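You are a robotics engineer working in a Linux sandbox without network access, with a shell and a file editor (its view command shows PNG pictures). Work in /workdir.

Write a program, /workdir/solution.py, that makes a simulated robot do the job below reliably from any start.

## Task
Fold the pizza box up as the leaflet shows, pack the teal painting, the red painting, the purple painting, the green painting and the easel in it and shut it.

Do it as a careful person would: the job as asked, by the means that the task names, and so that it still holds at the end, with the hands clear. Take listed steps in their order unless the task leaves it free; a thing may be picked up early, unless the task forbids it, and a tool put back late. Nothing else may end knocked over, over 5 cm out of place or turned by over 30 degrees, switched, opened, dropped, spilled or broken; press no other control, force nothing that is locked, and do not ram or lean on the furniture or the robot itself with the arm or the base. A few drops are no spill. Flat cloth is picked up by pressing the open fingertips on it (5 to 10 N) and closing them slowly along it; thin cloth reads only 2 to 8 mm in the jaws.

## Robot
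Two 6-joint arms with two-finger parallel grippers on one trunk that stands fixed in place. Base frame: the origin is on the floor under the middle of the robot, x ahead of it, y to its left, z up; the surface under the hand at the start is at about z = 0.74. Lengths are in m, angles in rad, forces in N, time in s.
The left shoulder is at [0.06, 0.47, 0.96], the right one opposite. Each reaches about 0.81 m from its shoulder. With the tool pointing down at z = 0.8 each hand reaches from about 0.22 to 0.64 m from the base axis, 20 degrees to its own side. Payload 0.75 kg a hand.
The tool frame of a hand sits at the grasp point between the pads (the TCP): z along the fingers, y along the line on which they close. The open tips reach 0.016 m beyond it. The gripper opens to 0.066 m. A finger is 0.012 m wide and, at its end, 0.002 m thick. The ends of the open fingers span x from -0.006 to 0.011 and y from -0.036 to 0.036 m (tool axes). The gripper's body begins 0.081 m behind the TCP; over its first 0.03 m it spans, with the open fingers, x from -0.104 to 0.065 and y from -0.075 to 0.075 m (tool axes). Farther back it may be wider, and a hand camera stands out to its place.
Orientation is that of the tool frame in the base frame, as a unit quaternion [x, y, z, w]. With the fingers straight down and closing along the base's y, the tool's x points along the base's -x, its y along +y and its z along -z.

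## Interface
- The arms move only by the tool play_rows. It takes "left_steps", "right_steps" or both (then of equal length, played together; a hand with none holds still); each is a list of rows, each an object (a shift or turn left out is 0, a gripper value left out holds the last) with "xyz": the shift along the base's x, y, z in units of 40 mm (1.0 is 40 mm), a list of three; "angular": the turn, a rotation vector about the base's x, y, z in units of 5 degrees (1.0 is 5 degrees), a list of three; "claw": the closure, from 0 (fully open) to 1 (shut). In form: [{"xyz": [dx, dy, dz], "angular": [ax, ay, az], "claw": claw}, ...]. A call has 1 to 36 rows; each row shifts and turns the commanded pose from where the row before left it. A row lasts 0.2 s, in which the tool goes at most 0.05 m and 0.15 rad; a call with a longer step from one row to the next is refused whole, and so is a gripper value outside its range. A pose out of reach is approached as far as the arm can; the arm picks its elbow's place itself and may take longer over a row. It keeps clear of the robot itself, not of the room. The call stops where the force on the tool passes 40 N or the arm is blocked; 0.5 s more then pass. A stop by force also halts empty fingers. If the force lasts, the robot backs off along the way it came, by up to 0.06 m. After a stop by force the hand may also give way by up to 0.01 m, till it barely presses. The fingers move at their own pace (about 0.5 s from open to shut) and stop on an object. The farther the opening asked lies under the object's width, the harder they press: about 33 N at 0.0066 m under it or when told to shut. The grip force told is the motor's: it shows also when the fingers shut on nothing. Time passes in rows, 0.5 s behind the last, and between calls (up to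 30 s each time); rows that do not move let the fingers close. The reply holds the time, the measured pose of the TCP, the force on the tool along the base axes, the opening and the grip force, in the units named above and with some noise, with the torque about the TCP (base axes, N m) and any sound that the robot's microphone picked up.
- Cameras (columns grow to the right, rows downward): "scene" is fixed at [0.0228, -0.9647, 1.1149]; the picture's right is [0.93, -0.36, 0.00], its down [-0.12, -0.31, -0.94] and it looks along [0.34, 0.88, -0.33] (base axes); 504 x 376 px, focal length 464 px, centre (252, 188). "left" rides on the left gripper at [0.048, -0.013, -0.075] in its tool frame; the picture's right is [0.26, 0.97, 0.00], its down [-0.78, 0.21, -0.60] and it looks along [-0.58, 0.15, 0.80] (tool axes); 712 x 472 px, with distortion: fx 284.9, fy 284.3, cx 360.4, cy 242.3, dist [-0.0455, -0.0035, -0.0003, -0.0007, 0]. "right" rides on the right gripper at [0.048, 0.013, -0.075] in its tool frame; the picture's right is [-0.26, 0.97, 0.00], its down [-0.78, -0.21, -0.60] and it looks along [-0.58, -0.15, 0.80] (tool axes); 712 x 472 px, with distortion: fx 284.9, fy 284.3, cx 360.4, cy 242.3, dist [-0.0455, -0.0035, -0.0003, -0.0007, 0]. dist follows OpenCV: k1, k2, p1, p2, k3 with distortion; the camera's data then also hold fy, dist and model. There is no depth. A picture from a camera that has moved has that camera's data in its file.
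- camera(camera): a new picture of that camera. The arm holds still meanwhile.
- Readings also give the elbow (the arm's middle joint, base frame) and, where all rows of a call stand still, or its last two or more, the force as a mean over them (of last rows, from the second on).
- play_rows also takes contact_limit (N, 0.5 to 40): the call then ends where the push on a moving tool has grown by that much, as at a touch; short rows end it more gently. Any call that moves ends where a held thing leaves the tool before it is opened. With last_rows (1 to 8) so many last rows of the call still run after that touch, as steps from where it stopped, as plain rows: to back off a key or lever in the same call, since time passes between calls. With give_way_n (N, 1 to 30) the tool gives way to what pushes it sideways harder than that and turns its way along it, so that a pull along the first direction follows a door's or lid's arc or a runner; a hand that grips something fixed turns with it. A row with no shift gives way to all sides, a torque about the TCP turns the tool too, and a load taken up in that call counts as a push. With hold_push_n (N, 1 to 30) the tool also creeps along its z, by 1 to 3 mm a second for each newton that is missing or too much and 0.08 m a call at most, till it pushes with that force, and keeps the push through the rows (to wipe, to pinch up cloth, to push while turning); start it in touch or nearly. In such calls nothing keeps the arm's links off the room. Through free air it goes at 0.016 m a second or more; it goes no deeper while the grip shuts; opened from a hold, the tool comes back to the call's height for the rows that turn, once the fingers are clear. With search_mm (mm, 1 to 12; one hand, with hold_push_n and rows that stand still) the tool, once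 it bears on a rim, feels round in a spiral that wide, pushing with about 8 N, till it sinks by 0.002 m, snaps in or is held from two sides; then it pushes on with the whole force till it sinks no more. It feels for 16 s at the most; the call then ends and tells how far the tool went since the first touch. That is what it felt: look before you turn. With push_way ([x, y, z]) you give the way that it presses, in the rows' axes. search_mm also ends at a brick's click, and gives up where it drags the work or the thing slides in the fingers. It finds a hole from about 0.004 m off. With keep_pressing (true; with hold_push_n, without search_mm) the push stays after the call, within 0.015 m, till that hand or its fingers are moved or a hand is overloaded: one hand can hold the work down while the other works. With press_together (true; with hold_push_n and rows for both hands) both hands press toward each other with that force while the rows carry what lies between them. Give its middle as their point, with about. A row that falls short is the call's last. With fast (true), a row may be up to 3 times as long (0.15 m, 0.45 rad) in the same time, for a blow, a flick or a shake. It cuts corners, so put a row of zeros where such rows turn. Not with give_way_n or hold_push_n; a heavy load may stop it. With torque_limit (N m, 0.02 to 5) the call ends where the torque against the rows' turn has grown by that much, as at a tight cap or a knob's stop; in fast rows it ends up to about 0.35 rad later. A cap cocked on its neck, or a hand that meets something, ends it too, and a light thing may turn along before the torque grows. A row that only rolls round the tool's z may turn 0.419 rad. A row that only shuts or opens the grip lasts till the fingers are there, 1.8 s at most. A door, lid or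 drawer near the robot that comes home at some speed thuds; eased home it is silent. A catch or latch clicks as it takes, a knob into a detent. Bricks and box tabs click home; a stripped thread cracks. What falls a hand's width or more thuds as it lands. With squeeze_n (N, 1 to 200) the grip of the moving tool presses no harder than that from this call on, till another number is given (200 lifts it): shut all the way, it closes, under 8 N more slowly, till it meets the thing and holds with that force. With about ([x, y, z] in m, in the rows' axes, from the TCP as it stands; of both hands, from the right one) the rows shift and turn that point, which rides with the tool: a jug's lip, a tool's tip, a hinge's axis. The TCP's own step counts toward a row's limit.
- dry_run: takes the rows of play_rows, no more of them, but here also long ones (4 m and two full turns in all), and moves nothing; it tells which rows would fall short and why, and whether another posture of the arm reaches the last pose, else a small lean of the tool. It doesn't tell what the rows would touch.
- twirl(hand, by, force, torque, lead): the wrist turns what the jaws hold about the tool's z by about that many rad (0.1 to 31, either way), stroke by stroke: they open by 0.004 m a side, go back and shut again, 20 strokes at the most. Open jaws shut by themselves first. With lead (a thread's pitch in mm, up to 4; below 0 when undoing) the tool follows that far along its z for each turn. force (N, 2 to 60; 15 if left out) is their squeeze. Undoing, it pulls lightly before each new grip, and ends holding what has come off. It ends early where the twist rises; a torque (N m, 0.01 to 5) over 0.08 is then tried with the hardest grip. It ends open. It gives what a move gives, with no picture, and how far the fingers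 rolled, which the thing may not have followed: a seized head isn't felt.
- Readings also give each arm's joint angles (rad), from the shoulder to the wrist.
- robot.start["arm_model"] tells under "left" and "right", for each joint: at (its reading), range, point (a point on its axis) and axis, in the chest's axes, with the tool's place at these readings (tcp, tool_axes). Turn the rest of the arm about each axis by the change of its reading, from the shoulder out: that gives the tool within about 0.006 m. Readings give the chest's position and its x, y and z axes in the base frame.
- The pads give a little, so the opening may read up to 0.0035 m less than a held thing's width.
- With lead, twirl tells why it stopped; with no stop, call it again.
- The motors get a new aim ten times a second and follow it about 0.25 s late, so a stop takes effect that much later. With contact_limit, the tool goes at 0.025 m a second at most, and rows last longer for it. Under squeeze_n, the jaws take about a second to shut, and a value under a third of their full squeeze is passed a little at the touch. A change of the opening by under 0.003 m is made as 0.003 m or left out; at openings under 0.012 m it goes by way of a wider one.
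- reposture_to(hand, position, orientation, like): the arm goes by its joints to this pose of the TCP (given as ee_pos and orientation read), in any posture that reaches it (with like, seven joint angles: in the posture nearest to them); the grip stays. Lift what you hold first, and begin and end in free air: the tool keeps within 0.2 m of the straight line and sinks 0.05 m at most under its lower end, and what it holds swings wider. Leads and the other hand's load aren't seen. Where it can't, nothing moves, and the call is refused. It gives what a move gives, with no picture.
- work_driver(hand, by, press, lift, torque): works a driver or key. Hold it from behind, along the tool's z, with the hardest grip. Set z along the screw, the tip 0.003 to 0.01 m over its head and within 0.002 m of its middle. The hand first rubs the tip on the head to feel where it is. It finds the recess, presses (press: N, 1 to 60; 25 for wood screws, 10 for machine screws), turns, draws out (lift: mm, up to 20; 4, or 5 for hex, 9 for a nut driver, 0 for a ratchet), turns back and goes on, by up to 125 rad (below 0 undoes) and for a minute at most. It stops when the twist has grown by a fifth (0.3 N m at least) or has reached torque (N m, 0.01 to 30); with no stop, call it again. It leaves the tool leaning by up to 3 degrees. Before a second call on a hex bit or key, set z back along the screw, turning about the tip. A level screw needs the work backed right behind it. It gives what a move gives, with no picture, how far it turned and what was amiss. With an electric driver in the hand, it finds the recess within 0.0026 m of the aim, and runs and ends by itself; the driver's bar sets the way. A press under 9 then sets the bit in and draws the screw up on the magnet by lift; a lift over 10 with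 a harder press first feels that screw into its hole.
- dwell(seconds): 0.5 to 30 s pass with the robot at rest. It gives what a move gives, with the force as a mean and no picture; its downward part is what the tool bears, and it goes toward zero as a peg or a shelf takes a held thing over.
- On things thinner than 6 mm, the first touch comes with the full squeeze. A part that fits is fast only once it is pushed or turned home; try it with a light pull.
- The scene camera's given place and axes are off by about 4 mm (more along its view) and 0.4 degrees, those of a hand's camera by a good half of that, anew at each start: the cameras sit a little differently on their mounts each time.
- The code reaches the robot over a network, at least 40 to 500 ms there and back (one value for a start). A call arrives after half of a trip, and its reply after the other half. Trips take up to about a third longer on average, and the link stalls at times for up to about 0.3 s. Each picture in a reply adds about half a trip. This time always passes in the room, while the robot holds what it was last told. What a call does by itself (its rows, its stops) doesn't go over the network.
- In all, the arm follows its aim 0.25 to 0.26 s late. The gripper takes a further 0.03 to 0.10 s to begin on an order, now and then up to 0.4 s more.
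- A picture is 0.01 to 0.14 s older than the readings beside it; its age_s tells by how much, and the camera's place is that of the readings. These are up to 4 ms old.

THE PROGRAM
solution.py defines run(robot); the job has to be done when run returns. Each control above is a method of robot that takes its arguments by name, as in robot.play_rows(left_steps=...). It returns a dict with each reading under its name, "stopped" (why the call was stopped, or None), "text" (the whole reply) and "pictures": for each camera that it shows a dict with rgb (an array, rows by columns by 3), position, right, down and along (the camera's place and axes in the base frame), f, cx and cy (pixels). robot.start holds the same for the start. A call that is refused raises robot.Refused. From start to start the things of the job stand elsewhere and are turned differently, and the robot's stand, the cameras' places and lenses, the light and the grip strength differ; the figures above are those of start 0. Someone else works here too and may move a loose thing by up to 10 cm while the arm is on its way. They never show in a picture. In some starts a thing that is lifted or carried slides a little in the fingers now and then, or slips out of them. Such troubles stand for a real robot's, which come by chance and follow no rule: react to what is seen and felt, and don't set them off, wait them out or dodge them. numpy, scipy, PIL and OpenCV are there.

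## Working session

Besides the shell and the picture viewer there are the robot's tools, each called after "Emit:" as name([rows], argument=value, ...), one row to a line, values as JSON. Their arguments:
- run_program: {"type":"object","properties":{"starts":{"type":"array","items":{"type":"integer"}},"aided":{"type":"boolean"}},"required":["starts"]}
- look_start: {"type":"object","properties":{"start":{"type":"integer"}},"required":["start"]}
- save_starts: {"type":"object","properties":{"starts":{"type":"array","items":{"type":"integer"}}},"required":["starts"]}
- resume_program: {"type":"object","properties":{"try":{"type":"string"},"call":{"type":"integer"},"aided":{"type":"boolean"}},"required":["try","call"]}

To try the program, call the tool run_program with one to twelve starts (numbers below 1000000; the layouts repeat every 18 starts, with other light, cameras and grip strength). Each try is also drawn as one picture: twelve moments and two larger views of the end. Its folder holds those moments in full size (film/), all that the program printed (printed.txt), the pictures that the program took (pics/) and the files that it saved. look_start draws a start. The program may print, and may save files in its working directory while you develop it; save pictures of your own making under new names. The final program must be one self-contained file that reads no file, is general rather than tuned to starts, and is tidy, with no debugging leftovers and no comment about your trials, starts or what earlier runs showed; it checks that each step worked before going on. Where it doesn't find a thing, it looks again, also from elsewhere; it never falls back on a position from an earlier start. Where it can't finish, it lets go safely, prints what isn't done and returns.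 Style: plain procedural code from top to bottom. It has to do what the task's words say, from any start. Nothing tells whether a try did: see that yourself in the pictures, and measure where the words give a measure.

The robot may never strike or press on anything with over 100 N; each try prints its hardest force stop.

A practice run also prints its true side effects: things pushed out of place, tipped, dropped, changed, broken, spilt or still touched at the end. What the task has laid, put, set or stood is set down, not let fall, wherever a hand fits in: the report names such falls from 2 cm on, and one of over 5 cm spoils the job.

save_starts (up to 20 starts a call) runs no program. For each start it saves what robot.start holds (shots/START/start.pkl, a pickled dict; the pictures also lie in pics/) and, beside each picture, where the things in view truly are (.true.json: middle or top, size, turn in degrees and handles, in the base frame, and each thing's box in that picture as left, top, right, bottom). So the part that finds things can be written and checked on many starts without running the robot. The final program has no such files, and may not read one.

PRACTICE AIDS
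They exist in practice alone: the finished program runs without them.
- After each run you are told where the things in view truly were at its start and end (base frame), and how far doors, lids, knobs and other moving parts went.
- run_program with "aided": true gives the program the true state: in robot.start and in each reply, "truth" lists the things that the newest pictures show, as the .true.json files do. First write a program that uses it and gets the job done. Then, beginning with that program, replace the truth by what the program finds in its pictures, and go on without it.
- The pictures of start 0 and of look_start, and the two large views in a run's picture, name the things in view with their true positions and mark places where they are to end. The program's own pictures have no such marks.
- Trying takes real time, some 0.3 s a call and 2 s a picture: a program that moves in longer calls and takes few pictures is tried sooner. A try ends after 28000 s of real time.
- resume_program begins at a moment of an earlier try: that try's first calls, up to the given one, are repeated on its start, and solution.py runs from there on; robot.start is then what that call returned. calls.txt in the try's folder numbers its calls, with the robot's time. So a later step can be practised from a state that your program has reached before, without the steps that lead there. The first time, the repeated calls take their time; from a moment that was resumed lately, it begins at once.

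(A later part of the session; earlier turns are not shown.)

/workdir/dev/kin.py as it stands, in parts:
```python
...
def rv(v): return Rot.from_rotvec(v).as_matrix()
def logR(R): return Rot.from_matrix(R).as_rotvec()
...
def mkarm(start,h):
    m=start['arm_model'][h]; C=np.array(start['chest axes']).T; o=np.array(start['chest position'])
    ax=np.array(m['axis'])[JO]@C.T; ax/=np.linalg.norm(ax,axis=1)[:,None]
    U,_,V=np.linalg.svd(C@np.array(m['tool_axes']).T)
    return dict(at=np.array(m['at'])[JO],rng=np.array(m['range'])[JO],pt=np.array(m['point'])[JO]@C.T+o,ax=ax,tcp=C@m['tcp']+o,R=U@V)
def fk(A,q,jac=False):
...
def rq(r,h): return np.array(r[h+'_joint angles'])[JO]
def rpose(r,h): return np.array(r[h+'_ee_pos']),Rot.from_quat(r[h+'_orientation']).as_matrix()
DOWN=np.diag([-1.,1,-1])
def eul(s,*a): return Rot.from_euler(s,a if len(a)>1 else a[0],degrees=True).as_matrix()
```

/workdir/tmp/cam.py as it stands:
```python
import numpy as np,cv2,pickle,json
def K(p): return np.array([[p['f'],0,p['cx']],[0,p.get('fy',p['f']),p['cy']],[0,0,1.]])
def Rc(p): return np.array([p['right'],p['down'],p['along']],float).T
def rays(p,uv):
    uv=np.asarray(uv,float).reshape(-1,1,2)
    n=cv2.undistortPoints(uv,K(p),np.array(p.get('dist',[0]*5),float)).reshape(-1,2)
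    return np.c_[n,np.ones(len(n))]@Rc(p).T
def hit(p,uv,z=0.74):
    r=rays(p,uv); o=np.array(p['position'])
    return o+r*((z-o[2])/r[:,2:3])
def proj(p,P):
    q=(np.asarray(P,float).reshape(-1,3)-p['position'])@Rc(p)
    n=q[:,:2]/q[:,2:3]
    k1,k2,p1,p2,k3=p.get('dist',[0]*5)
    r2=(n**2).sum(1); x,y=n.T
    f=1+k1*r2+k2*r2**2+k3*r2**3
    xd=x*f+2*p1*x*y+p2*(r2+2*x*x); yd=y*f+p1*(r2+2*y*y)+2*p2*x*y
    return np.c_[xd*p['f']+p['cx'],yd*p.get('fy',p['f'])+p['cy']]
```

```bash
cd /workdir; cat > dev/boxm.py <<'E'
import numpy as np, cv2
from kin import *
TH=0.003
# name: (parent, hinge point, hinge axis, outline (mm), which outline edges are creases)
def make_panels(g):
    P={}
    P['floor']=(None,None,None,[(96.5,-91.5),(96.5,91.5),(-96.5,91.5),(-96.5,-91.5)],(0,1,2,3))
    P['front']=('floor',(0,91.5),(1,0),[(-g['fw'],91.5),(g['fw'],91.5),(g['fw'],139.6),(-g['fw'],139.6)],(0,2))
    P['top']=('front',(0,139.6),(1,0),[(-g['iw0'],139.6),(g['iw0'],139.6),(g['iw0'],146.3),(-g['iw0'],146.3)],(0,2))
    half=[(g['iw0'],146.3),(g['iw1'],g['il']),(g['t1']+1,g['il']),(g['t1'],g['tl']),(g['t0'],g['tl']),(g['t0']-1,g['il'])]
    P['inner']=('top',(0,146.3),(1,0),half+[(-x,y) for x,y in half[::-1]],(11,))
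    P['back']=('floor',(0,-91.5),(-1,0),[(g['bw'],-91.5),(-g['bw'],-91.5),(-g['bw'],-139.6),(g['bw'],-139.6)],(0,2))
    P['lid']=('back',(0,-139.6),(-1,0),[(93.3,-139.6),(-93.3,-139.6),(-93.3,g['ll']),(93.3,g['ll'])],(0,1,2,3))
    P['flap']=('lid',(0,g['ll']),(-1,0),[(g['f0'],g['ll']),(-g['f0'],g['ll']),(-g['f1'],g['fl']),(g['f1'],g['fl'])],(0,))
    for s,n in((1,'far'),(-1,'near')):
        m=lambda pts:[(s*x,y) for x,y in pts]
        P[n+'_side']=('floor',(s*96.5,0),(0,-s),m([(96.5,88.2),(96.5,-88.2),(g['sw'],-88.2),(g['sw'],88.2)]),(0,1,3))
        P[n+'_fear']=(n+'_side',(0,88.2),(1,0),m([(g['e0'],88.2),(g['e1'],88.2),(g['e1'],g['ec']),(g['ed'],g['el']),(g['e0'],g['el'])]),(0,))
        P[n+'_bear']=(n+'_side',(0,-88.2),(-1,0),m([(g['b0'],-88.2),(g['b1'],-88.2),(g['b1'],g['bc']),(g['bd'],g['bl']),(g['b0'],g['bl'])]),(0,))
        P[n+'_wing']=('lid',(s*93.3,0),(0,-s),m([(93.3,g['w0']),(93.3,g['w1']),(g['ww'],g['w2']),(g['ww'],g['w3']),(120,g['w4']),(110,g['w5']),(101,g['w6'])]),(0,))
    return P
G0=dict(fw=96.5,iw0=92.5,iw1=90,il=194,tl=197,t0=36,t1=69,bw=96.5,ll=-313.5,f0=86,f1=76,fl=-354,sw=144.7,e0=99,e1=142,ec=131,ed=131,el=149,
 b0=99.5,b1=142,bc=-122,bd=131,bl=-143,w0=-145,w1=-307,ww=131,w2=-293,w3=-187,w4=-166,w5=-155,w6=-149,s0=34,s1=71,s2=84,s3=89)
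def flat_outline(g):
    P=make_panels(g); E=[]
    for n,(par,hp,ax,poly,cr) in P.items():
        poly=np.array(poly,float); area=np.sum(poly[:,0]*np.roll(poly[:,1],-1)-poly[:,1]*np.roll(poly[:,0],-1))
        for i in range(len(poly)):
            a,b=poly[i],poly[(i+1)%len(poly)]
            if i in cr: continue
            if n in('front','back','top'): continue
            if 'ear' in n and i==4: continue
            E.append((a,b,np.sign(area),n+str(i)))
    return E
def crease_lines(g):
    L=[((-90,y),(90,y)) for y in(91.5,-91.5,-139.6)]+[((-80,g['ll']),(80,g['ll']))]
    for s in(1,-1): L+=[((s*96.5,-80),(s*96.5,80)),((s*93.3,-155),(s*93.3,-300))]
    return L
E
cat > tmp/calib.py <<'E'
import sys,pickle,json; sys.path[:0]=['dev','tmp']
from boxm import *
from cam import proj,Rc,rays
from scipy.optimize import least_squares
from scipy.ndimage import map_coordinates
from PIL import Image
np.set_printoptions(suppress=True,precision=2,linewidth=220)
def feat(rgb):
    f=cv2.GaussianBlur(rgb.astype(np.float32),(0,0),0.7)
    s=f.sum(2); return (f[...,0]-f[...,2])/(s+30), s/3
def samples(g,ns=None):
    P=[];N=[];ID=[]; E=flat_outline(g); cnt=[]
    for k,(a,b,sg,nm) in enumerate(E):
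        L=np.linalg.norm(b-a); n=int(L/4) if ns is None else ns[k]; cnt.append(n)
        if n<2: continue
        t=(np.arange(n)+.5)/n; t=(1.5+t*(L-3))/L; d=(b-a)/L
        P.append(a+t[:,None]*(b-a)); N.append(np.tile(sg*np.array([d[1],-d[0]]),(n,1))); ID+=[k]*n
    return np.vstack(P)/1e3,np.vstack(N),cnt
def camp(p,R,t): 
    q=dict(p); q['right'],q['down'],q['along']=R.T; q['position']=t; return q
def pts3(P,N,t):
    z=np.where(((t[:2]-P)*N).sum(1)>0,0,TH); return np.c_[P,z]
def upd(R,t,x): return rv(x[:3])@R,t+x[3:6]
def match(p,F,V,dark,R,t,P,N,rad):
    q=camp(p,R,t); X=pts3(P,N,t); u=proj(q,X); 
    tg=proj(q,X+np.c_[-N[:,1],N[:,0],0*N[:,0]]*1e-3)-u; n=np.c_[tg[:,1],-tg[:,0]]; n/=np.linalg.norm(n,axis=1)[:,None]
    n*=np.sign(((proj(q,X+np.c_[N,0*N[:,0]]*1e-3)-u)*n).sum(1))[:,None]
    loc=(X-t)@R; ok=(loc[:,2]>0.02)&(np.hypot(loc[:,0],loc[:,1])<1.75*loc[:,2])
    s=np.arange(-rad-2,rad+2.01,.5); S=u[:,None]+s[None,:,None]*n[:,None]
    pr=map_coordinates(F,[S[...,1],S[...,0]],order=1,cval=np.nan); bad=map_coordinates(dark,[S[...,1],S[...,0]],order=0,cval=1)>0
    pr[bad]=np.nan
    gr=np.nan_to_num(pr[:,:-4]-pr[:,4:],nan=0); sc=s[2:-2]
    i=np.clip((gr*(1-0.3*np.abs(sc)/rad)).argmax(1),1,len(sc)-2); ar=np.arange(len(i)); g0,g1,g2=gr[ar,i-1],gr[ar,i],gr[ar,i+1]
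    off=sc[i]+.5*np.clip(.5*(g0-g2)/np.minimum(g0-2*g1+g2,-1e-9),-1,1)
    ok&=(g1>0.03)&(g0>0)&(g2>0)
    return ok,u+off[:,None]*n,n
def fit(p,R,t,g):
    F,V=feat(p['rgb']); dark=cv2.dilate(((V<75)&(F<0.06)).astype(np.uint8),np.ones((3,3))).astype(float)
    P,N,cnt=samples(g); R0,t0=R,t
    for rad in(40,30,20,12,8,5,3,3):
        ok,m,n=match(p,F,V,dark,R,t,P,N,rad); X=pts3(P,N,t)[ok]
        def res(x):
            R1,t1=upd(R,t,x); return np.r_[((proj(camp(p,R1,t1),X)-m[ok])*n[ok]).sum(1),(t1-t0)/0.02*rad/3,logR(R1@R0.T)/0.1*rad/3]
        s=least_squares(res,np.zeros(6),loss='cauchy',f_scale=rad/4,x_scale=[1,1,1,.3,.3,.3]); R,t=upd(R,t,s.x)
    return R,t,ok,m,n,s.fun[:-6]
def boxpose(truth):
    T={t['name']:t for t in truth}; b=T['pizza box']; y=np.radians(b['yaw']-180)
    return rv([0,0,y]),np.r_[b['centre'][:2],0.74]
if __name__=='__main__':
  g=G0; OUT=[]
  for run in sys.argv[1:]:
    L=pickle.load(open(f'runs/{run}/log.pkl','rb')); st=L[0][1]; Rb,tb=boxpose(st['truth']); last=st; ims=[]
    for e in L[1:]:
        if e[0]=='move': last=e[3]
        if e[0]!='cam' or e[1]=='scene': continue
        h=e[1]; p=e[2]['pictures'][h]; U,_,Vt=np.linalg.svd(Rc(p)); R0=Rb.T@U@Vt; t0=Rb.T@(p['position']-tb)
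        R,t,ok,m,n,r=fit(p,R0,t0,g)
        pm,Rm=rpose(last,h); dR=Rb@R@R0.T@Rb.T; dp=Rb@(t-t0); dtcp=dp+(dR-np.eye(3))@(pm-p['position'])
        print(h[0],ok.sum(),'%.2f'%np.median(np.abs(r)),'rot',np.degrees(logR(dR)),'tool',np.degrees(Rm.T@logR(dR)),'tcp',dtcp*1e3,'q',rq(last,h))
        OUT.append(dict(run=run,h=h,p=p,R=R,t=t,Rb=Rb,tb=tb,last=last,st=st,n=ok.sum(),med=np.median(np.abs(r))))
  pickle.dump(OUT,open('tmp/calib.pkl','wb'))
E
python3 tmp/calib.py 003_start16 003_start1 | awk 'NR<=42 || NR%3==0' | cut -c1-150
```

```text
r 101 0.25 rot [-2.68 -0.69  2.38] tool [ 1.01  2.09 -2.82] tcp [-0.67 -1.25  1.09] q [ 0.94  0.55  1.47 -0.27  1.1  -0.49]
r 96 0.20 rot [-3.61 -1.08  1.59] tool [ 1.35  3.18 -2.19] tcp [-2.14  1.8   0.96] q [ 0.94  0.56  1.47 -0.27  1.09 -0.49]
r 183 0.29 rot [-1.2   1.54  3.2 ] tool [ 2.57 -0.14 -2.73] tcp [ 4.19 -2.78  1.29] q [0.53 0.18 1.81 0.17 1.35 1.24]
r 191 0.42 rot [-1.19  1.42  2.94] tool [ 1.78 -0.8  -2.88] tcp [ 1.29 -4.21  3.18] q [ 0.72  0.84  0.81 -0.06  1.84  1.46]
r 93 0.27 rot [0.35 1.32 3.92] tool [-1.47  1.62 -3.53] tcp [ 5.5  -2.53 -2.27] q [ 0.33  0.21  1.84  0.29  1.24 -0.72]
r 87 0.22 rot [0.25 1.37 3.93] tool [-1.49  1.7  -3.5 ] tcp [ 5.53 -2.21 -1.86] q [ 0.33  0.21  1.89  0.3   1.18 -0.75]
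r 168 0.22 rot [-1.88  0.38  2.6 ] tool [ 1.29  1.71 -2.42] tcp [ 1.24  0.22 -0.35] q [ 0.9   0.5   1.33 -0.06  1.55 -0.1 ]
r 178 0.23 rot [0.21 0.55 4.6 ] tool [-2.76 -0.2  -3.72] tcp [ 5.98 -2.1  -3.96] q [ 0.26 -0.18  2.27  0.58  0.85 -1.41]
r 176 0.14 rot [-0.16  0.5   4.55] tool [-2.63  0.71 -3.68] tcp [ 5.61 -0.13 -3.04] q [ 0.23 -0.2   2.4   0.67  0.61 -1.12]
r 181 0.15 rot [-0.17  0.63  4.7 ] tool [-2.81  0.79 -3.74] tcp [ 7.08 -2.44 -3.89] q [ 0.27 -0.27  2.42  0.61  0.63 -1.02]
r 57 0.16 rot [-3.41 -1.4   3.07] tool [ 1.26 -1.33 -4.43] tcp [-3.19 -3.11 -4.41] q [ 0.79  0.26  1.81 -0.06  0.53  1.64]
r 170 0.49 rot [-2.94 -0.13  3.12] tool [ 0.37 -1.77 -3.89] tcp [-4.94 -3.46 -1.35] q [ 0.51  0.04  1.98 -0.27  0.88  1.84]
r 161 0.29 rot [-3.11  1.26  3.17] tool [ 0.21 -2.31 -3.99] tcp [ 0.35 -3.9  -0.61] q [ 0.64  0.19  1.95 -0.36  0.95  2.58]
r 157 0.24 rot [-3.08  1.16  3.21] tool [ 0.09 -2.27 -4.  ] tcp [-0.17 -4.1  -0.3 ] q [ 0.64  0.22  1.93 -0.36  0.94  2.59]
r 135 0.19 rot [-1.98  1.2   3.53] tool [ 0.71 -2.12 -3.58] tcp [-1.7  -1.98  2.28] q [ 0.54  0.45  1.58 -0.14  1.26  2.08]
r 96 0.14 rot [-1.6   0.42  3.84] tool [ 1.15  1.16 -3.85] tcp [-0.05 -1.15 -1.07] q [0.38 0.09 2.12 0.26 0.67 0.45]
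r 195 0.27 rot [-2.85 -0.25  3.03] tool [ 1.59 -0.97 -3.73] tcp [ 0.5  -5.88 -0.17] q [ 0.89  0.32  1.61 -0.24  1.01  1.46]
r 210 0.37 rot [-2.81  0.08  3.04] tool [ 1.7  -0.72 -3.7 ] tcp [ 1.99 -5.46 -0.38] q [ 0.87  0.28  1.7  -0.25  0.98  1.45]
r 173 0.23 rot [-3.43  0.31  1.92] tool [ 2.06 -0.46 -3.33] tcp [ 5.69 -3.44  2.99] q [ 0.88  0.36  1.91 -0.72  0.85  1.45]
r 98 0.17 rot [-2.57  0.63  3.16] tool [-0.29  1.35 -3.89] tcp [ 9.13 -5.42  0.61] q [ 0.92  0.3   1.93 -0.52  0.61  0.32]
r 125 0.23 rot [-1.48  1.81  2.6 ] tool [-0.37  1.86 -2.93] tcp [ 4.47 -1.04  2.16] q [ 0.65  0.55  1.42 -0.2   1.4  -0.5 ]
r 132 0.35 rot [-1.58  1.69  2.6 ] tool [-0.21  1.92 -2.9 ] tcp [ 3.95 -0.91  2.39] q [ 0.69  0.55  1.44 -0.2   1.39 -0.47]
r 223 0.30 rot [-2.77 -0.49  3.06] tool [ 1.79 -0.61 -3.71] tcp [ 1.66 -5.35 -2.2 ] q [ 0.96  0.26  1.73 -0.12  0.83  1.48]
r 107 0.24 rot [ 0.45 -0.79  4.6 ] tool [-2.09  1.64 -3.86] tcp [1.84 1.61 0.85] q [ 0.55  0.17  2.32  1.47  0.31 -0.91]
r 120 0.29 rot [-1.31  0.36  2.95] tool [ 0.99  0.15 -3.09] tcp [ 4.16 -7.85  0.12] q [ 0.84  0.45  1.7  -0.55  1.18 -0.24]
r 119 0.28 rot [-1.4  -0.48  2.7 ] tool [ 1.74  0.23 -2.54] tcp [ 2.38 -5.77 -1.93] q [ 0.76  0.44  1.74 -0.58  1.12 -0.29]
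r 64 0.17 rot [-0.11  0.17  3.77] tool [-0.37  1.07 -3.6 ] tcp [ 1.76 -2.3  -1.99] q [ 0.64  0.27  1.84  0.29  1.06 -0.51]
r 87 0.24 rot [-2.92  0.59  2.35] tool [ 0.7   1.13 -3.56] tcp [ 6.84 -4.46  3.38] q [ 0.9   0.34  1.85 -0.7   0.87  0.4 ]
r 122 0.29 rot [-3.46 -2.11  1.82] tool [ 2.1  -1.17 -3.74] tcp [-3.59 -1.91 -4.47] q [ 0.7   0.14  1.98 -0.41  0.5   0.84]
r 127 0.23 rot [-3.71 -0.73  1.75] tool [ 2.16  0.2  -3.55] tcp [ 1.46 -0.99 -2.23] q [ 0.7   0.12  2.04 -0.45  0.46  0.89]
l 275 0.30 rot [-0.97 -0.49  0.24] tool [-0.12 -1.1  -0.05] tcp [-4.64 -1.45 -2.26] q [ 1.05  0.97  0.58  0.18  1.47 -0.16]
l 228 0.21 rot [-0.77 -0.64  0.42] tool [ 0.23 -1.06 -0.12] tcp [-3.87 -2.51 -0.42] q [0.96 0.55 1.42 0.32 0.62 0.23]
l 186 0.16 rot [-0.87 -0.94  0.47] tool [-1.06 -0.86 -0.07] tcp [-4.64 -3.93 -0.68] q [ 1.05  0.69  1.16  0.18  0.81 -0.59]
l 196 0.16 rot [-0.67 -1.32  0.78] tool [-0.97 -1.37  0.02] tcp [-7.08 -2.96 -1.13] q [ 1.    0.51  1.54  0.43  0.61 -0.3 ]
l 252 0.20 rot [-0.96 -0.84  0.57] tool [-1.3  -0.47 -0.16] tcp [-2.7  -1.62 -0.91] q [ 1.01  0.69  1.25  0.29  0.66 -1.11]
l 282 0.28 rot [-0.66 -1.09  0.78] tool [-1.21 -0.88 -0.02] tcp [-5.2  -2.39 -1.3 ] q [ 0.95  0.62  1.26  0.5   0.87 -0.72]
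l 251 0.38 rot [-0.86 -0.53  0.4 ] tool [ 0.07 -1.05 -0.27] tcp [-5.7  -3.41 -0.14] q [1.11 0.61 1.18 0.05 0.85 0.29]
l 186 0.21 rot [-0.77 -1.41  0.85] tool [-1.28 -1.28  0.11] tcp [-7.41 -1.94 -1.63] q [ 0.96  0.63  1.2   0.48  0.92 -0.5 ]
l 227 0.24 rot [-0.59 -1.03  0.72] tool [-0.96 -1.   -0.05] tcp [-6.06 -2.65 -0.3 ] q [ 0.98  0.77  1.19  0.45  0.72 -0.49]
l 239 0.28 rot [-0.5  -0.73  0.45] tool [-0.16 -0.94 -0.27] tcp [-7.16 -4.13  0.1 ] q [1.04 1.1  0.25 0.1  1.57 0.34]
l 206 0.28 rot [-0.97 -1.02  0.4 ] tool [-1.3  -0.64 -0.18] tcp [-5.06 -1.57 -1.96] q [ 1.03  1.04  0.62  0.11  1.32 -0.84]
l 183 0.18 rot [-0.78 -0.8   0.46] tool [-1.13 -0.41 -0.06] tcp [-2.15 -1.63 -0.73] q [ 0.96  0.69  1.18  0.3   0.81 -1.09]
r 217 0.20 rot [ 0.51  1.19 -0.94] tool [0.26 1.33 0.85] tcp [ 3.51 -7.15 -2.9 ] q [0.5  0.38 1.53 0.18 1.43 1.23]
r 114 0.24 rot [ 0.53  0.73 -1.31] tool [-0.9  -0.45  1.24] tcp [ 1.18  3.07 -1.41] q [ 0.31  0.38  1.64  0.29  1.34 -0.73]
r 178 0.40 rot [ 0.72  0.43 -1.53] tool [ 0.05 -0.45  1.68] tcp [ 0.45  5.72 -0.16] q [ 0.21 -0.04  2.2   0.62  0.72 -1.08]
r 180 0.49 rot [-0.22  0.72 -1.29] tool [ 0.92 -0.31  1.14] tcp [ 0.8  -2.1  -4.46] q [ 0.45  0.14  1.84 -0.2   0.85  1.73]
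r 148 0.26 rot [-0.19  1.83 -1.04] tool [1.96 0.   0.78] tcp [ 3.05 -4.97 -4.84] q [ 0.51  0.54  1.42 -0.12  1.26  2.03]
r 230 0.40 rot [ 0.31  0.8  -1.1 ] tool [0.31 0.64 1.2 ] tcp [ 3.09 -4.54 -2.85] q [ 0.78  0.37  1.55 -0.15  0.98  1.31]
r 160 0.43 rot [-0.1   0.13 -1.58] tool [-0.6   0.16  1.46] tcp [-2.04  2.86 -2.89] q [ 0.61  0.73  1.08 -0.19  1.6  -0.58]
r 105 0.32 rot [ 8.46  5.26 12.63] tool [-12.08   9.65  -4.43] tcp [ 62.86 -27.5  -22.66] q [ 0.47  0.27  2.15  1.26  0.45 -0.75]
r 83 0.29 rot [ 0.33  1.13 -1.23] tool [-1.09 -0.04  1.3 ] tcp [ 3.27  2.69 -1.65] q [ 0.59  0.42  1.6   0.29  1.22 -0.53]
r 147 0.37 rot [-0.12  0.72 -1.94] tool [1.02 0.45 1.75] tcp [ 4.41  1.12 -2.42] q [ 0.62  0.22  1.86 -0.18  0.51  0.57]
l 177 0.19 rot [-0.08  3.16  2.34] tool [ 1.68  0.32 -3.54] tcp [ 2.73  5.51 -1.4 ] q [ 0.93  0.72  1.1   0.25  0.86 -0.74]
l 281 0.34 rot [-0.11  3.21  1.96] tool [ 1.63 -0.02 -3.39] tcp [0.64 4.29 0.44] q [ 0.83  0.68  1.16  0.52  0.96 -0.82]
l 225 0.21 rot [-0.21  3.33  2.14] tool [ 1.61  0.45 -3.6 ] tcp [ 2.17  5.41 -0.34] q [ 0.86  0.83  1.09  0.48  0.83 -0.59]
l 176 0.22 rot [-0.51  3.75  1.75] tool [ 1.99 -1.19 -3.46] tcp [ 3.56  5.92 -0.97] q [ 0.83  0.76  1.08  0.41  0.89 -1.33]
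```

```bash
cd /workdir; cat > tmp/ba.py <<'E'
from calib import *
from scipy.sparse import lil_matrix
O=[o for o in pickle.load(open('tmp/calib.pkl','rb')) if o['n']>100 and np.linalg.norm(logR(o['R']@(o['Rb'].T@Rc(o['p'])).T))<0.12]
g=dict(G0); keys=[k for k in g if k not in('fw','bw','s0','s1','s2','s3')]
for it in range(2):
    P,N,cnt=samples(g); M=[]
    for o in O:
        F,V=feat(o['p']['rgb']); dark=cv2.dilate(((V<75)&(F<0.06)).astype(np.uint8),np.ones((3,3))).astype(float)
        M.append(match(o['p'],F,V,dark,o['R'],o['t'],P,N,4))
    # creases (dark lines) fix the scale
    CP=[];CN=[]
    for a,b in crease_lines(g):
        a=np.array(a,float);b=np.array(b,float);t=np.linspace(0,1,12)[:,None];d=(b-a)/np.linalg.norm(b-a)
        if a[1]==g['ll']==b[1]: continue
        CP.append((a+t*(b-a))/1e3);CN.append(np.tile([d[1],-d[0]],(12,1)))
    CP=np.vstack(CP);CN=np.vstack(CN);CM=[]
    for o in O:
        F,V=feat(o['p']['rgb']); q=camp(o['p'],o['R'],o['t']); s=np.arange(-7,7.1,.5)*1e-3; al=np.linspace(-6e-3,6e-3,9)
        X=CP[:,None,None]+s[None,:,None,None]*CN[:,None,None]+al[None,None,:,None]*np.c_[-CN[:,1],CN[:,0]][:,None,None]
        X3=np.c_[X.reshape(-1,2),np.full(X[...,0].size,TH)]; u=proj(q,X3); loc=(X3-o['t'])@o['R']
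        v=map_coordinates(V,[u[:,1],u[:,0]],order=1,cval=np.nan); v[(map_coordinates(F,[u[:,1],u[:,0]],order=1)<0.07)|(np.hypot(loc[:,0],loc[:,1])>1.7*loc[:,2])]=np.nan
        v=v.reshape(X.shape[:3]).mean(2); base=np.linspace(v[:,:3].mean(1),v[:,-3:].mean(1),len(s)).T; d=np.clip(base-v,0,None)**2
        ok=np.isfinite(d).all(1)&(d.max(1)>25); off=np.nan_to_num((d*s).sum(1)/(d.sum(1)+1e-9))
        m=proj(q,np.c_[CP+off[:,None]*CN,0*off+TH]); tg=proj(q,np.c_[CP+off[:,None]*CN+np.c_[-CN[:,1],CN[:,0]]*1e-3,0*off+TH])-m; n=np.c_[tg[:,1],-tg[:,0]]; n/=np.linalg.norm(n,axis=1)[:,None]
        CM.append((ok,m,n))
    def res(x):
        gg=dict(g); gg.update({k:g[k]+x[i] for i,k in enumerate(keys)}); P,N,_=samples(gg,cnt); r=[]
        for i,o in enumerate(O):
            R,t=upd(o['R'],o['t'],x[len(keys)+6*i:][:6]*1e-3); ok,m,n=M[i]; q=camp(o['p'],R,t)
            r.append(((proj(q,pts3(P,N,o['t'])[ok])-m[ok])*n[ok]).sum(1))
            ok,m,n=CM[i]; r.append(((proj(q,np.c_[CP,CP[:,0]*0+TH][ok])-m[ok])*n[ok]).sum(1))
        return np.r_[np.concatenate(r),x[:len(keys)]*0.3]
    nr=[M[i][0].sum()+CM[i][0].sum() for i in range(len(O))]; Sp=lil_matrix((sum(nr)+len(keys),len(keys)+6*len(O))); Sp[:,:len(keys)]=1; a=0
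    for i,k in enumerate(nr): Sp[a:a+k,len(keys)+6*i:len(keys)+6*i+6]=1; a+=k
    s=least_squares(res,np.zeros(Sp.shape[1]),jac_sparsity=Sp,loss='soft_l1',f_scale=0.5,max_nfev=15,x_scale='jac')
    g.update({k:round(float(g[k]+s.x[i]),1) for i,k in enumerate(keys)}); print(np.median(np.abs(s.fun)),g)
    for i,o in enumerate(O): o['R'],o['t']=upd(o['R'],o['t'],s.x[len(keys)+6*i:][:6]*1e-3)
pickle.dump((O,g),open('tmp/ba.pkl','wb'))
# mosaic
S=3; Y,X=np.meshgrid(np.arange(-365,205,1/S),np.arange(-155,155,1/S)); X3=np.c_[X.ravel(),Y.ravel(),0*X.ravel()+3]/1e3; acc=0;ws=1e-9
for o in O:
    q=camp(o['p'],o['R'],o['t']); m=proj(q,X3).reshape(*X.shape,2).astype(np.float32); F,V=feat(o['p']['rgb'])
    good=cv2.erode(cv2.morphologyEx((V>85).astype(np.uint8),cv2.MORPH_CLOSE,np.ones((7,7))),np.ones((5,5))).astype(np.float32); loc=(X3-o['t'])@o['R']; d=np.linalg.norm(loc,axis=1)
    w=cv2.remap(good,m[...,0],m[...,1],cv2.INTER_LINEAR)*((np.hypot(loc[:,0],loc[:,1])<1.6*loc[:,2])*(o['t'][2]/d)**8/d**4).reshape(X.shape)
    acc=acc+cv2.remap(o['p']['rgb'],m[...,0],m[...,1],cv2.INTER_CUBIC)*w[...,None]; ws=ws+w
im=(acc/ws[...,None]).astype(np.uint8)
for n,(_,_,_,poly,_) in make_panels(g).items():
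    for x,y in poly: cv2.circle(im,(int((y+365)*S),int((x+155)*S)),2,(255,0,0),-1)
Image.fromarray(im).save('tmp/a.png')
E
cd /workdir; time PYTHONPATH=tmp python3 tmp/ba.py
```

```text
Traceback (most recent call last):
  File "/workdir/tmp/ba.py", line 1, in <module>
    from calib import *
  File "/workdir/tmp/calib.py", line 2, in <module>
    from boxm import *
  File "/workdir/dev/boxm.py", line 1, in <module>
    import numpy as np, cv2
ModuleNotFoundError: No module named 'cv2'

real	0m0.266s
user	0m0.269s
sys	0m0.015s
```

View /workdir/tmp/a.png

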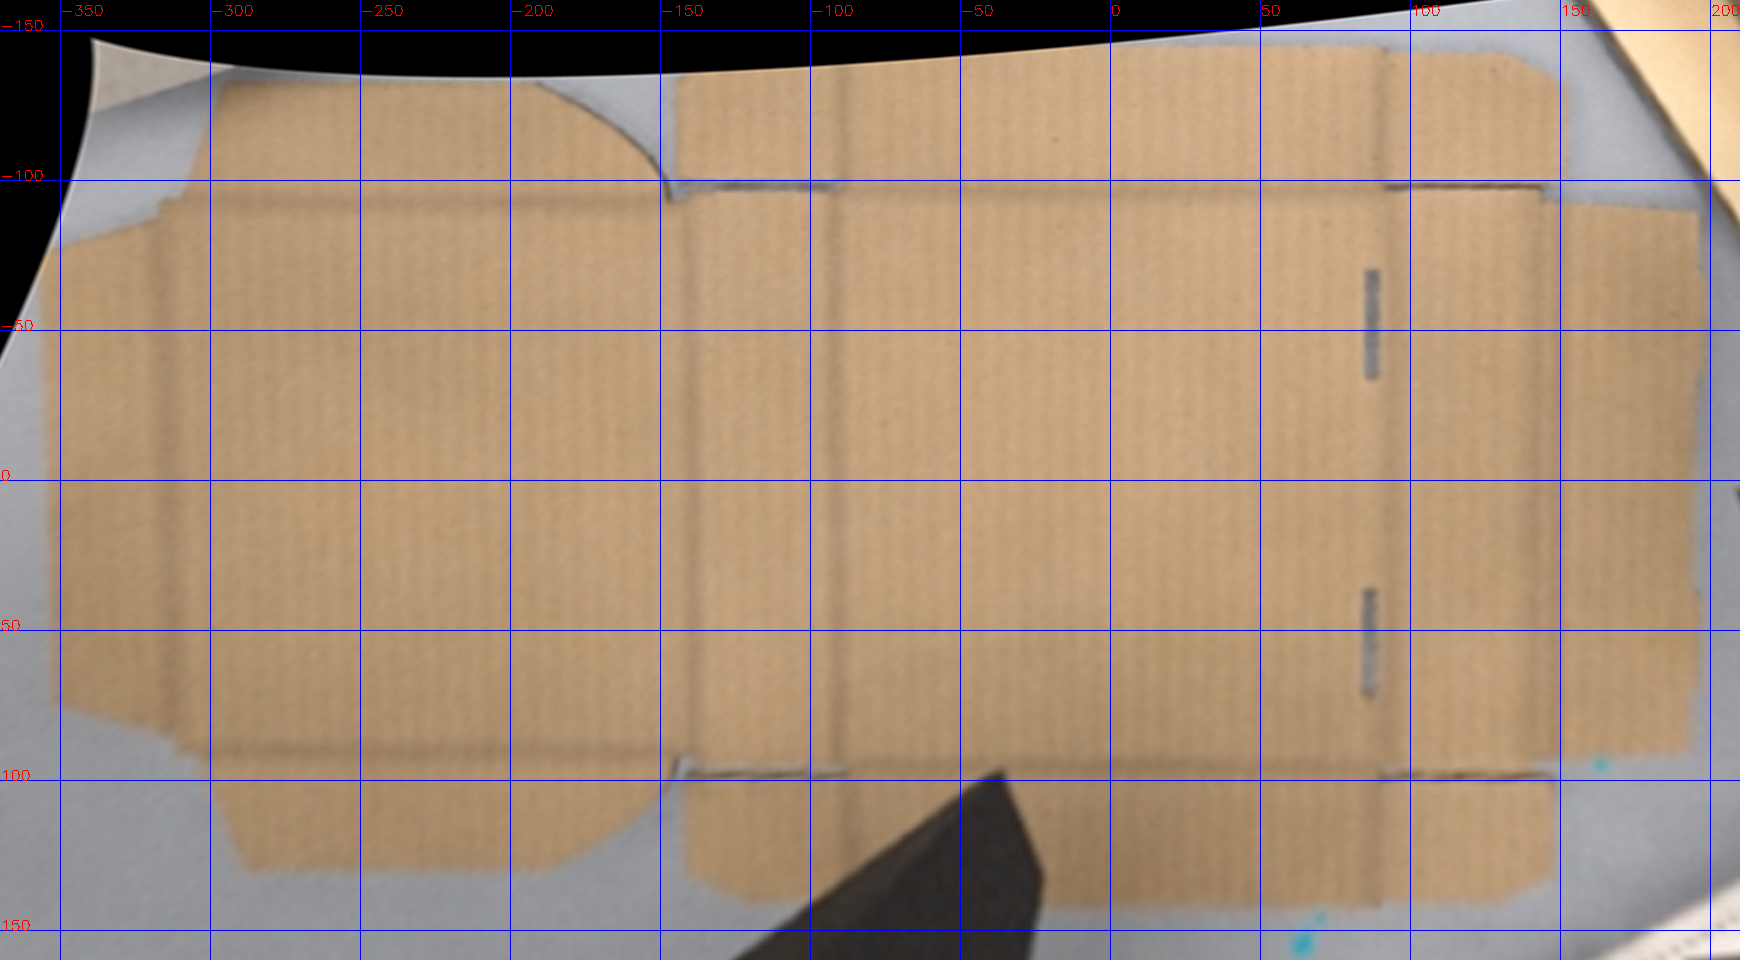

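```bash
cd /workdir; time python3 tmp/ba.py
```

```text
0.14744461023497765 {'fw': 96.5, 'iw0': 93.8, 'iw1': 91.0, 'il': 192.9, 'tl': 195.9, 't0': 36.0, 't1': 69.0, 'bw': 96.5, 'll': -313.6, 'f0': 87.7, 'f1': 76.0, 'fl': -354.1, 'sw': 144.7, 'e0': 99.1, 'e1': 142.9, 'ec': 128.8, 'ed': 132.9, 'el': 148.5, 'b0': 99.4, 'b1': 142.9, 'bc': -124.1, 'bd': 132.9, 'bl': -144.0, 'w0': -146.6, 'w1': -306.8, 'ww': 132.5, 'w2': -291.6, 'w3': -190.1, 'w4': -166.9, 'w5': -154.6, 'w6': -148.6, 's0': 34, 's1': 71, 's2': 84, 's3': 89}
0.13467476569590503 {'fw': 96.5, 'iw0': 93.8, 'iw1': 91.1, 'il': 192.6, 'tl': 195.6, 't0': 36.0, 't1': 68.9, 'bw': 96.5, 'll': -313.6, 'f0': 87.8, 'f1': 76.0, 'fl': -354.3, 'sw': 144.7, 'e0': 99.1, 'e1': 142.8, 'ec': 128.3, 'ed': 132.9, 'el': 148.2, 'b0': 99.4, 'b1': 142.9, 'bc': -124.2, 'bd': 133.0, 'bl': -144.0, 'w0': -146.6, 'w1': -306.9, 'ww': 132.5, 'w2': -291.7, 'w3': -190.3, 'w4': -166.9, 'w5': -154.5, 'w6': -148.6, 's0': 34, 's1': 71, 's2': 84, 's3': 89}
real	1m12.994s
user	1m30.295s
sys	0m6.553s
```

View /workdir/tmp/a.png

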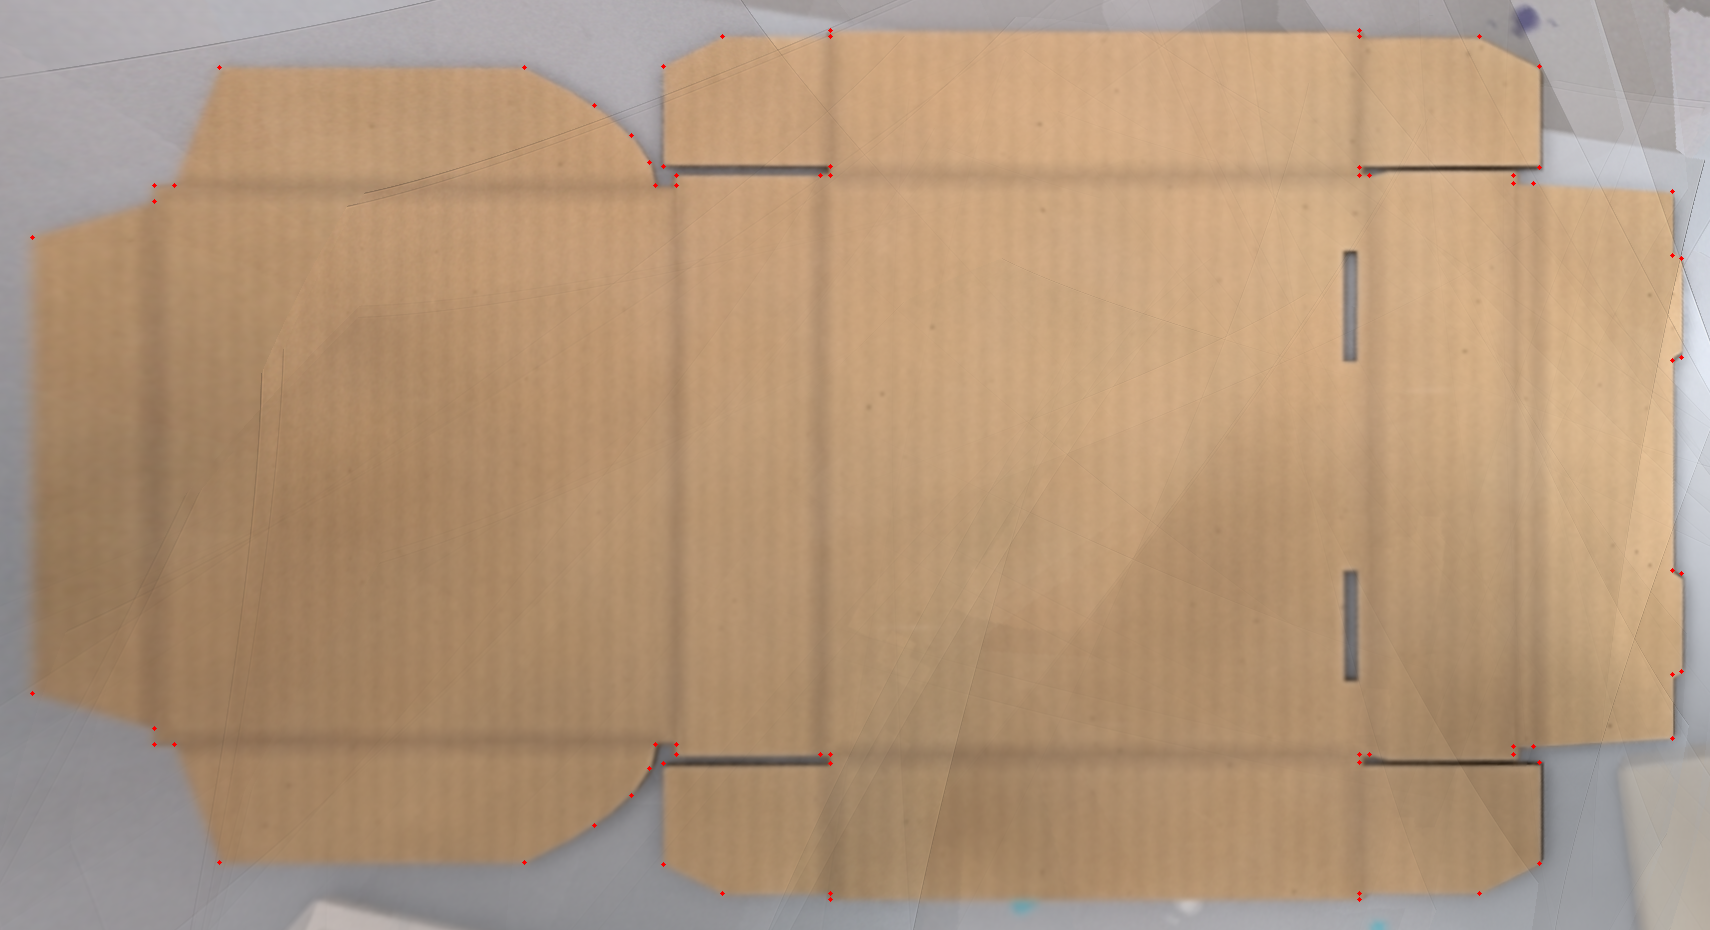

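```bash
cd /workdir; cat > tmp/kfit.py <<'E'
from calib import *
O,g=pickle.load(open('tmp/ba.pkl','rb'))
def grav(A,q):
    p,R,J,P=fk(A,q,True); X=J[3:].T
    pts=[(2,(P[1]+P[2])/2,0.8),(3,(P[2]+P[4])/2,0.9),(6,p-0.13*R[:,2],1.0)]
    tau=np.zeros(6)
    for k,c,m in pts:
        for j in range(k): tau[j]+=X[j]@np.cross(c-P[j],[0,0,-9.81*m])
    return tau
for run in('003_start16','003_start1'):
  for h in('right',):
    D=[o for o in O if o['run']==run and o['h']==h]; A=mkarm(D[0]['st'],h)
    for o in D:
        q=rq(o['last'],h); o['q']=q; o['J']=fk(A,q,True)[2]; o['tau']=grav(A,q); o['pm'],o['Rm']=rpose(o['last'],h); U,_,V=np.linalg.svd(Rc(o['p'])); o['Rc']=U@V
    def res(x,mode,full=False):
        r=[]
        for o in D:
            dq=x[:6].copy()
            if 'g' in mode: dq+=x[15:21]*o['tau']
            if 'b' in mode: dq+=x[21:27]*np.tanh(o['tau']/0.05)
            if 's' in mode: dq+=x[30:36]*np.sin(o['q'])+x[36:42]*np.cos(o['q'])
            p0,R0=fk(A,o['q']); p1,R1=fk(A,o['q']+dq); dR=R1@R0.T; pm=o['pm']+p1-p0; Rm=dR@o['Rm']
            if 'B' in mode: pm=pm+np.cross(x[27:30],pm-A['pt'][1]); Rm=rv(x[27:30])@Rm
            loc=o['Rm'].T@(o['p']['position']-o['pm'])+x[6:9]; Rcam=Rm@rv(x[9:12])@o['Rm'].T@o['Rc']; tc=pm+Rm@loc
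            Rb=rv([0,0,x[12]])@o['Rb']; tb=o['tb']+[x[13],x[14],0]
            Ro=Rb@o['R']; to=Rb@o['t']+tb; w=logR(Ro@Rcam.T); dt=to-tc+np.cross(w,pm-tc)
            r.append(np.r_[np.degrees(w)*3,dt*1e3])
        r=np.array(r)
        if full: return r
        return np.r_[r.ravel(),x[:6]/0.05,x[6:9]/0.003,x[9:12]/0.005,x[12]/0.006,x[13:15]/0.0005,x[15:]/0.03]
    for mode in('','g','gb','gB','gs'):
        s=least_squares(res,np.zeros(42),args=(mode,),loss='soft_l1'); r=res(s.x,mode,True)
        print(run,h,mode,'rms deg',r[:,:3].std(0)/3,'mm',r[:,3:].std(0))
        if mode in('','g','gb'): print('   off',np.degrees(s.x[:6]),'cam',s.x[6:9]*1e3,np.degrees(s.x[9:12]),'g',np.degrees(s.x[15:21]),'b',np.degrees(s.x[21:27]))
E
python3 tmp/kfit.py
```

```text
003_start16 right  rms deg [0.12 0.15 0.08] mm [0.56 0.69 0.69]
   off [ 0.12  0.58 -0.63 -0.81  2.   -2.7 ] cam [-0.37 -2.25 -1.84] [-0.12 -0.24 -0.  ] g [0. 0. 0. 0. 0. 0.] b [0. 0. 0. 0. 0. 0.]
003_start16 right g rms deg [0.15 0.17 0.08] mm [0.58 0.85 0.56]
   off [-0.07  1.37 -1.01 -0.78  2.06 -2.87] cam [-0.48 -2.24 -2.03] [-0.12 -0.22 -0.01] g [-0.   -0.07 -0.01 -0.28 -0.07 -0.  ] b [0. 0. 0. 0. 0. 0.]
003_start16 right gb rms deg [0.15 0.18 0.08] mm [0.56 0.84 0.57]
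   off [-0.08  1.03 -0.74 -0.78  2.08 -2.89] cam [-0.46 -2.25 -2.02] [-0.12 -0.21 -0.01] g [ 0.   -0.07 -0.02 -0.45 -0.41 -0.  ] b [-0.    0.36 -0.26  0.03  0.07 -0.03]
003_start16 right gB rms deg [0.15 0.17 0.08] mm [0.57 0.78 0.57]
003_start16 right gs rms deg [0.17 0.22 0.09] mm [0.54 0.55 0.46]
003_start1 right  rms deg [0.11 0.11 0.06] mm [0.52 0.52 0.42]
   off [-0.45  0.39 -0.52  0.75  0.92  0.4 ] cam [-2.52  0.19  1.76] [ 0.16 -0.03 -0.  ] g [0. 0. 0. 0. 0. 0.] b [0. 0. 0. 0. 0. 0.]
003_start1 right g rms deg [0.12 0.12 0.06] mm [0.51 0.54 0.37]
   off [-0.48  0.62 -0.07  0.76  0.95  0.38] cam [-2.53  0.18  1.63] [ 0.17 -0.03 -0.  ] g [-0.   -0.02 -0.15 -0.08  0.04 -0.  ] b [0. 0. 0. 0. 0. 0.]
003_start1 right gb rms deg [0.12 0.13 0.06] mm [0.49 0.53 0.37]
   off [-0.48  0.46 -0.09  0.77  0.95  0.37] cam [-2.52  0.18  1.63] [ 0.17 -0.03 -0.  ] g [ 0.   -0.02 -0.13  0.03 -0.25 -0.  ] b [-0.    0.17 -0.03 -0.03  0.06 -0.02]
003_start1 right gB rms deg [0.1  0.11 0.06] mm [0.5  0.59 0.38]
003_start1 right gs rms deg [0.12 0.14 0.09] mm [0.47 0.45 0.34]
```

```bash
cd /workdir; cat > dev/e2.py <<'E'
import pickle
LOG=[]
def run(robot):
    np.set_printoptions(suppress=True,precision=1,linewidth=220)
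    st=robot.start; h='right'; A=mkarm(st,h)
    cmd={h:rpose(st,h)}
    def go(p,R,n=None,claw=None,show=True,**kw):
        p0,R0=cmd[h]; d=np.array(p)-p0; w=logR(R@R0.T)
        n=n or int(max(1,np.ceil(np.linalg.norm(d)/0.03),np.ceil(np.linalg.norm(w)/0.12)))
        row={'xyz':list(d/n/0.04),'angular':list(np.degrees(w)/n/5)}
        if claw is not None: row['claw']=claw
        r=robot.play_rows(**{h+'_steps':[row]*n},**kw)
        cmd[h]=(np.array(p),R); pm,Rm=rpose(r,h); J=fk(A,rq(r,h),True)[2]
        LOG.append((cmd[h],r))
        if show: print(d*1e3,'err',(pm-p)*1e3,'lag',np.linalg.solve(J,np.r_[p-pm,logR(R@Rm.T)])*1e3,r[h+'_ft_force'],r['stopped'] or '')
        return r
    p=np.array([0.38,-0.2,0.85])
    go(p,DOWN,claw=1)
    for k in range(2):
        for ax in range(3):
            for s in(1,-1):
                go(p+s*0.05*np.eye(3)[ax],DOWN,show=False); go(p,DOWN)
    print('small')
    for k in range(5): p=p+[0.002,0,0]; go(p,DOWN)
    for k in range(6): p=p-[0.002,0,0]; go(p,DOWN)
    print('still')
    for k in range(3): go(p,DOWN,n=10)
    print('rot')
    for k in range(2):
      for a in 'xy':
        go(p,eul(a,30*(1-2*k))@DOWN,show=False); go(p,DOWN)
    print('touch')
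    go(np.r_[p[:2],0.775],DOWN)
    r=go(np.r_[p[:2],0.74],DOWN,n=10,contact_limit=3); print(r['text'].split('left_ee')[0], r[h+'_ee_pos'])
    cmd[h]=(rpose(r,h)[0],DOWN); p=cmd[h][0]
    go(p,DOWN,n=3)
    for k in range(6): p=p-[0,0,0.003]; go(p,DOWN,n=3)
    go(p+[0,0,0.06],DOWN)
    pickle.dump(LOG,open('log.pkl','wb'))
E
cat dev/kin.py dev/e2.py > solution.py
```

```text
(no output)
```

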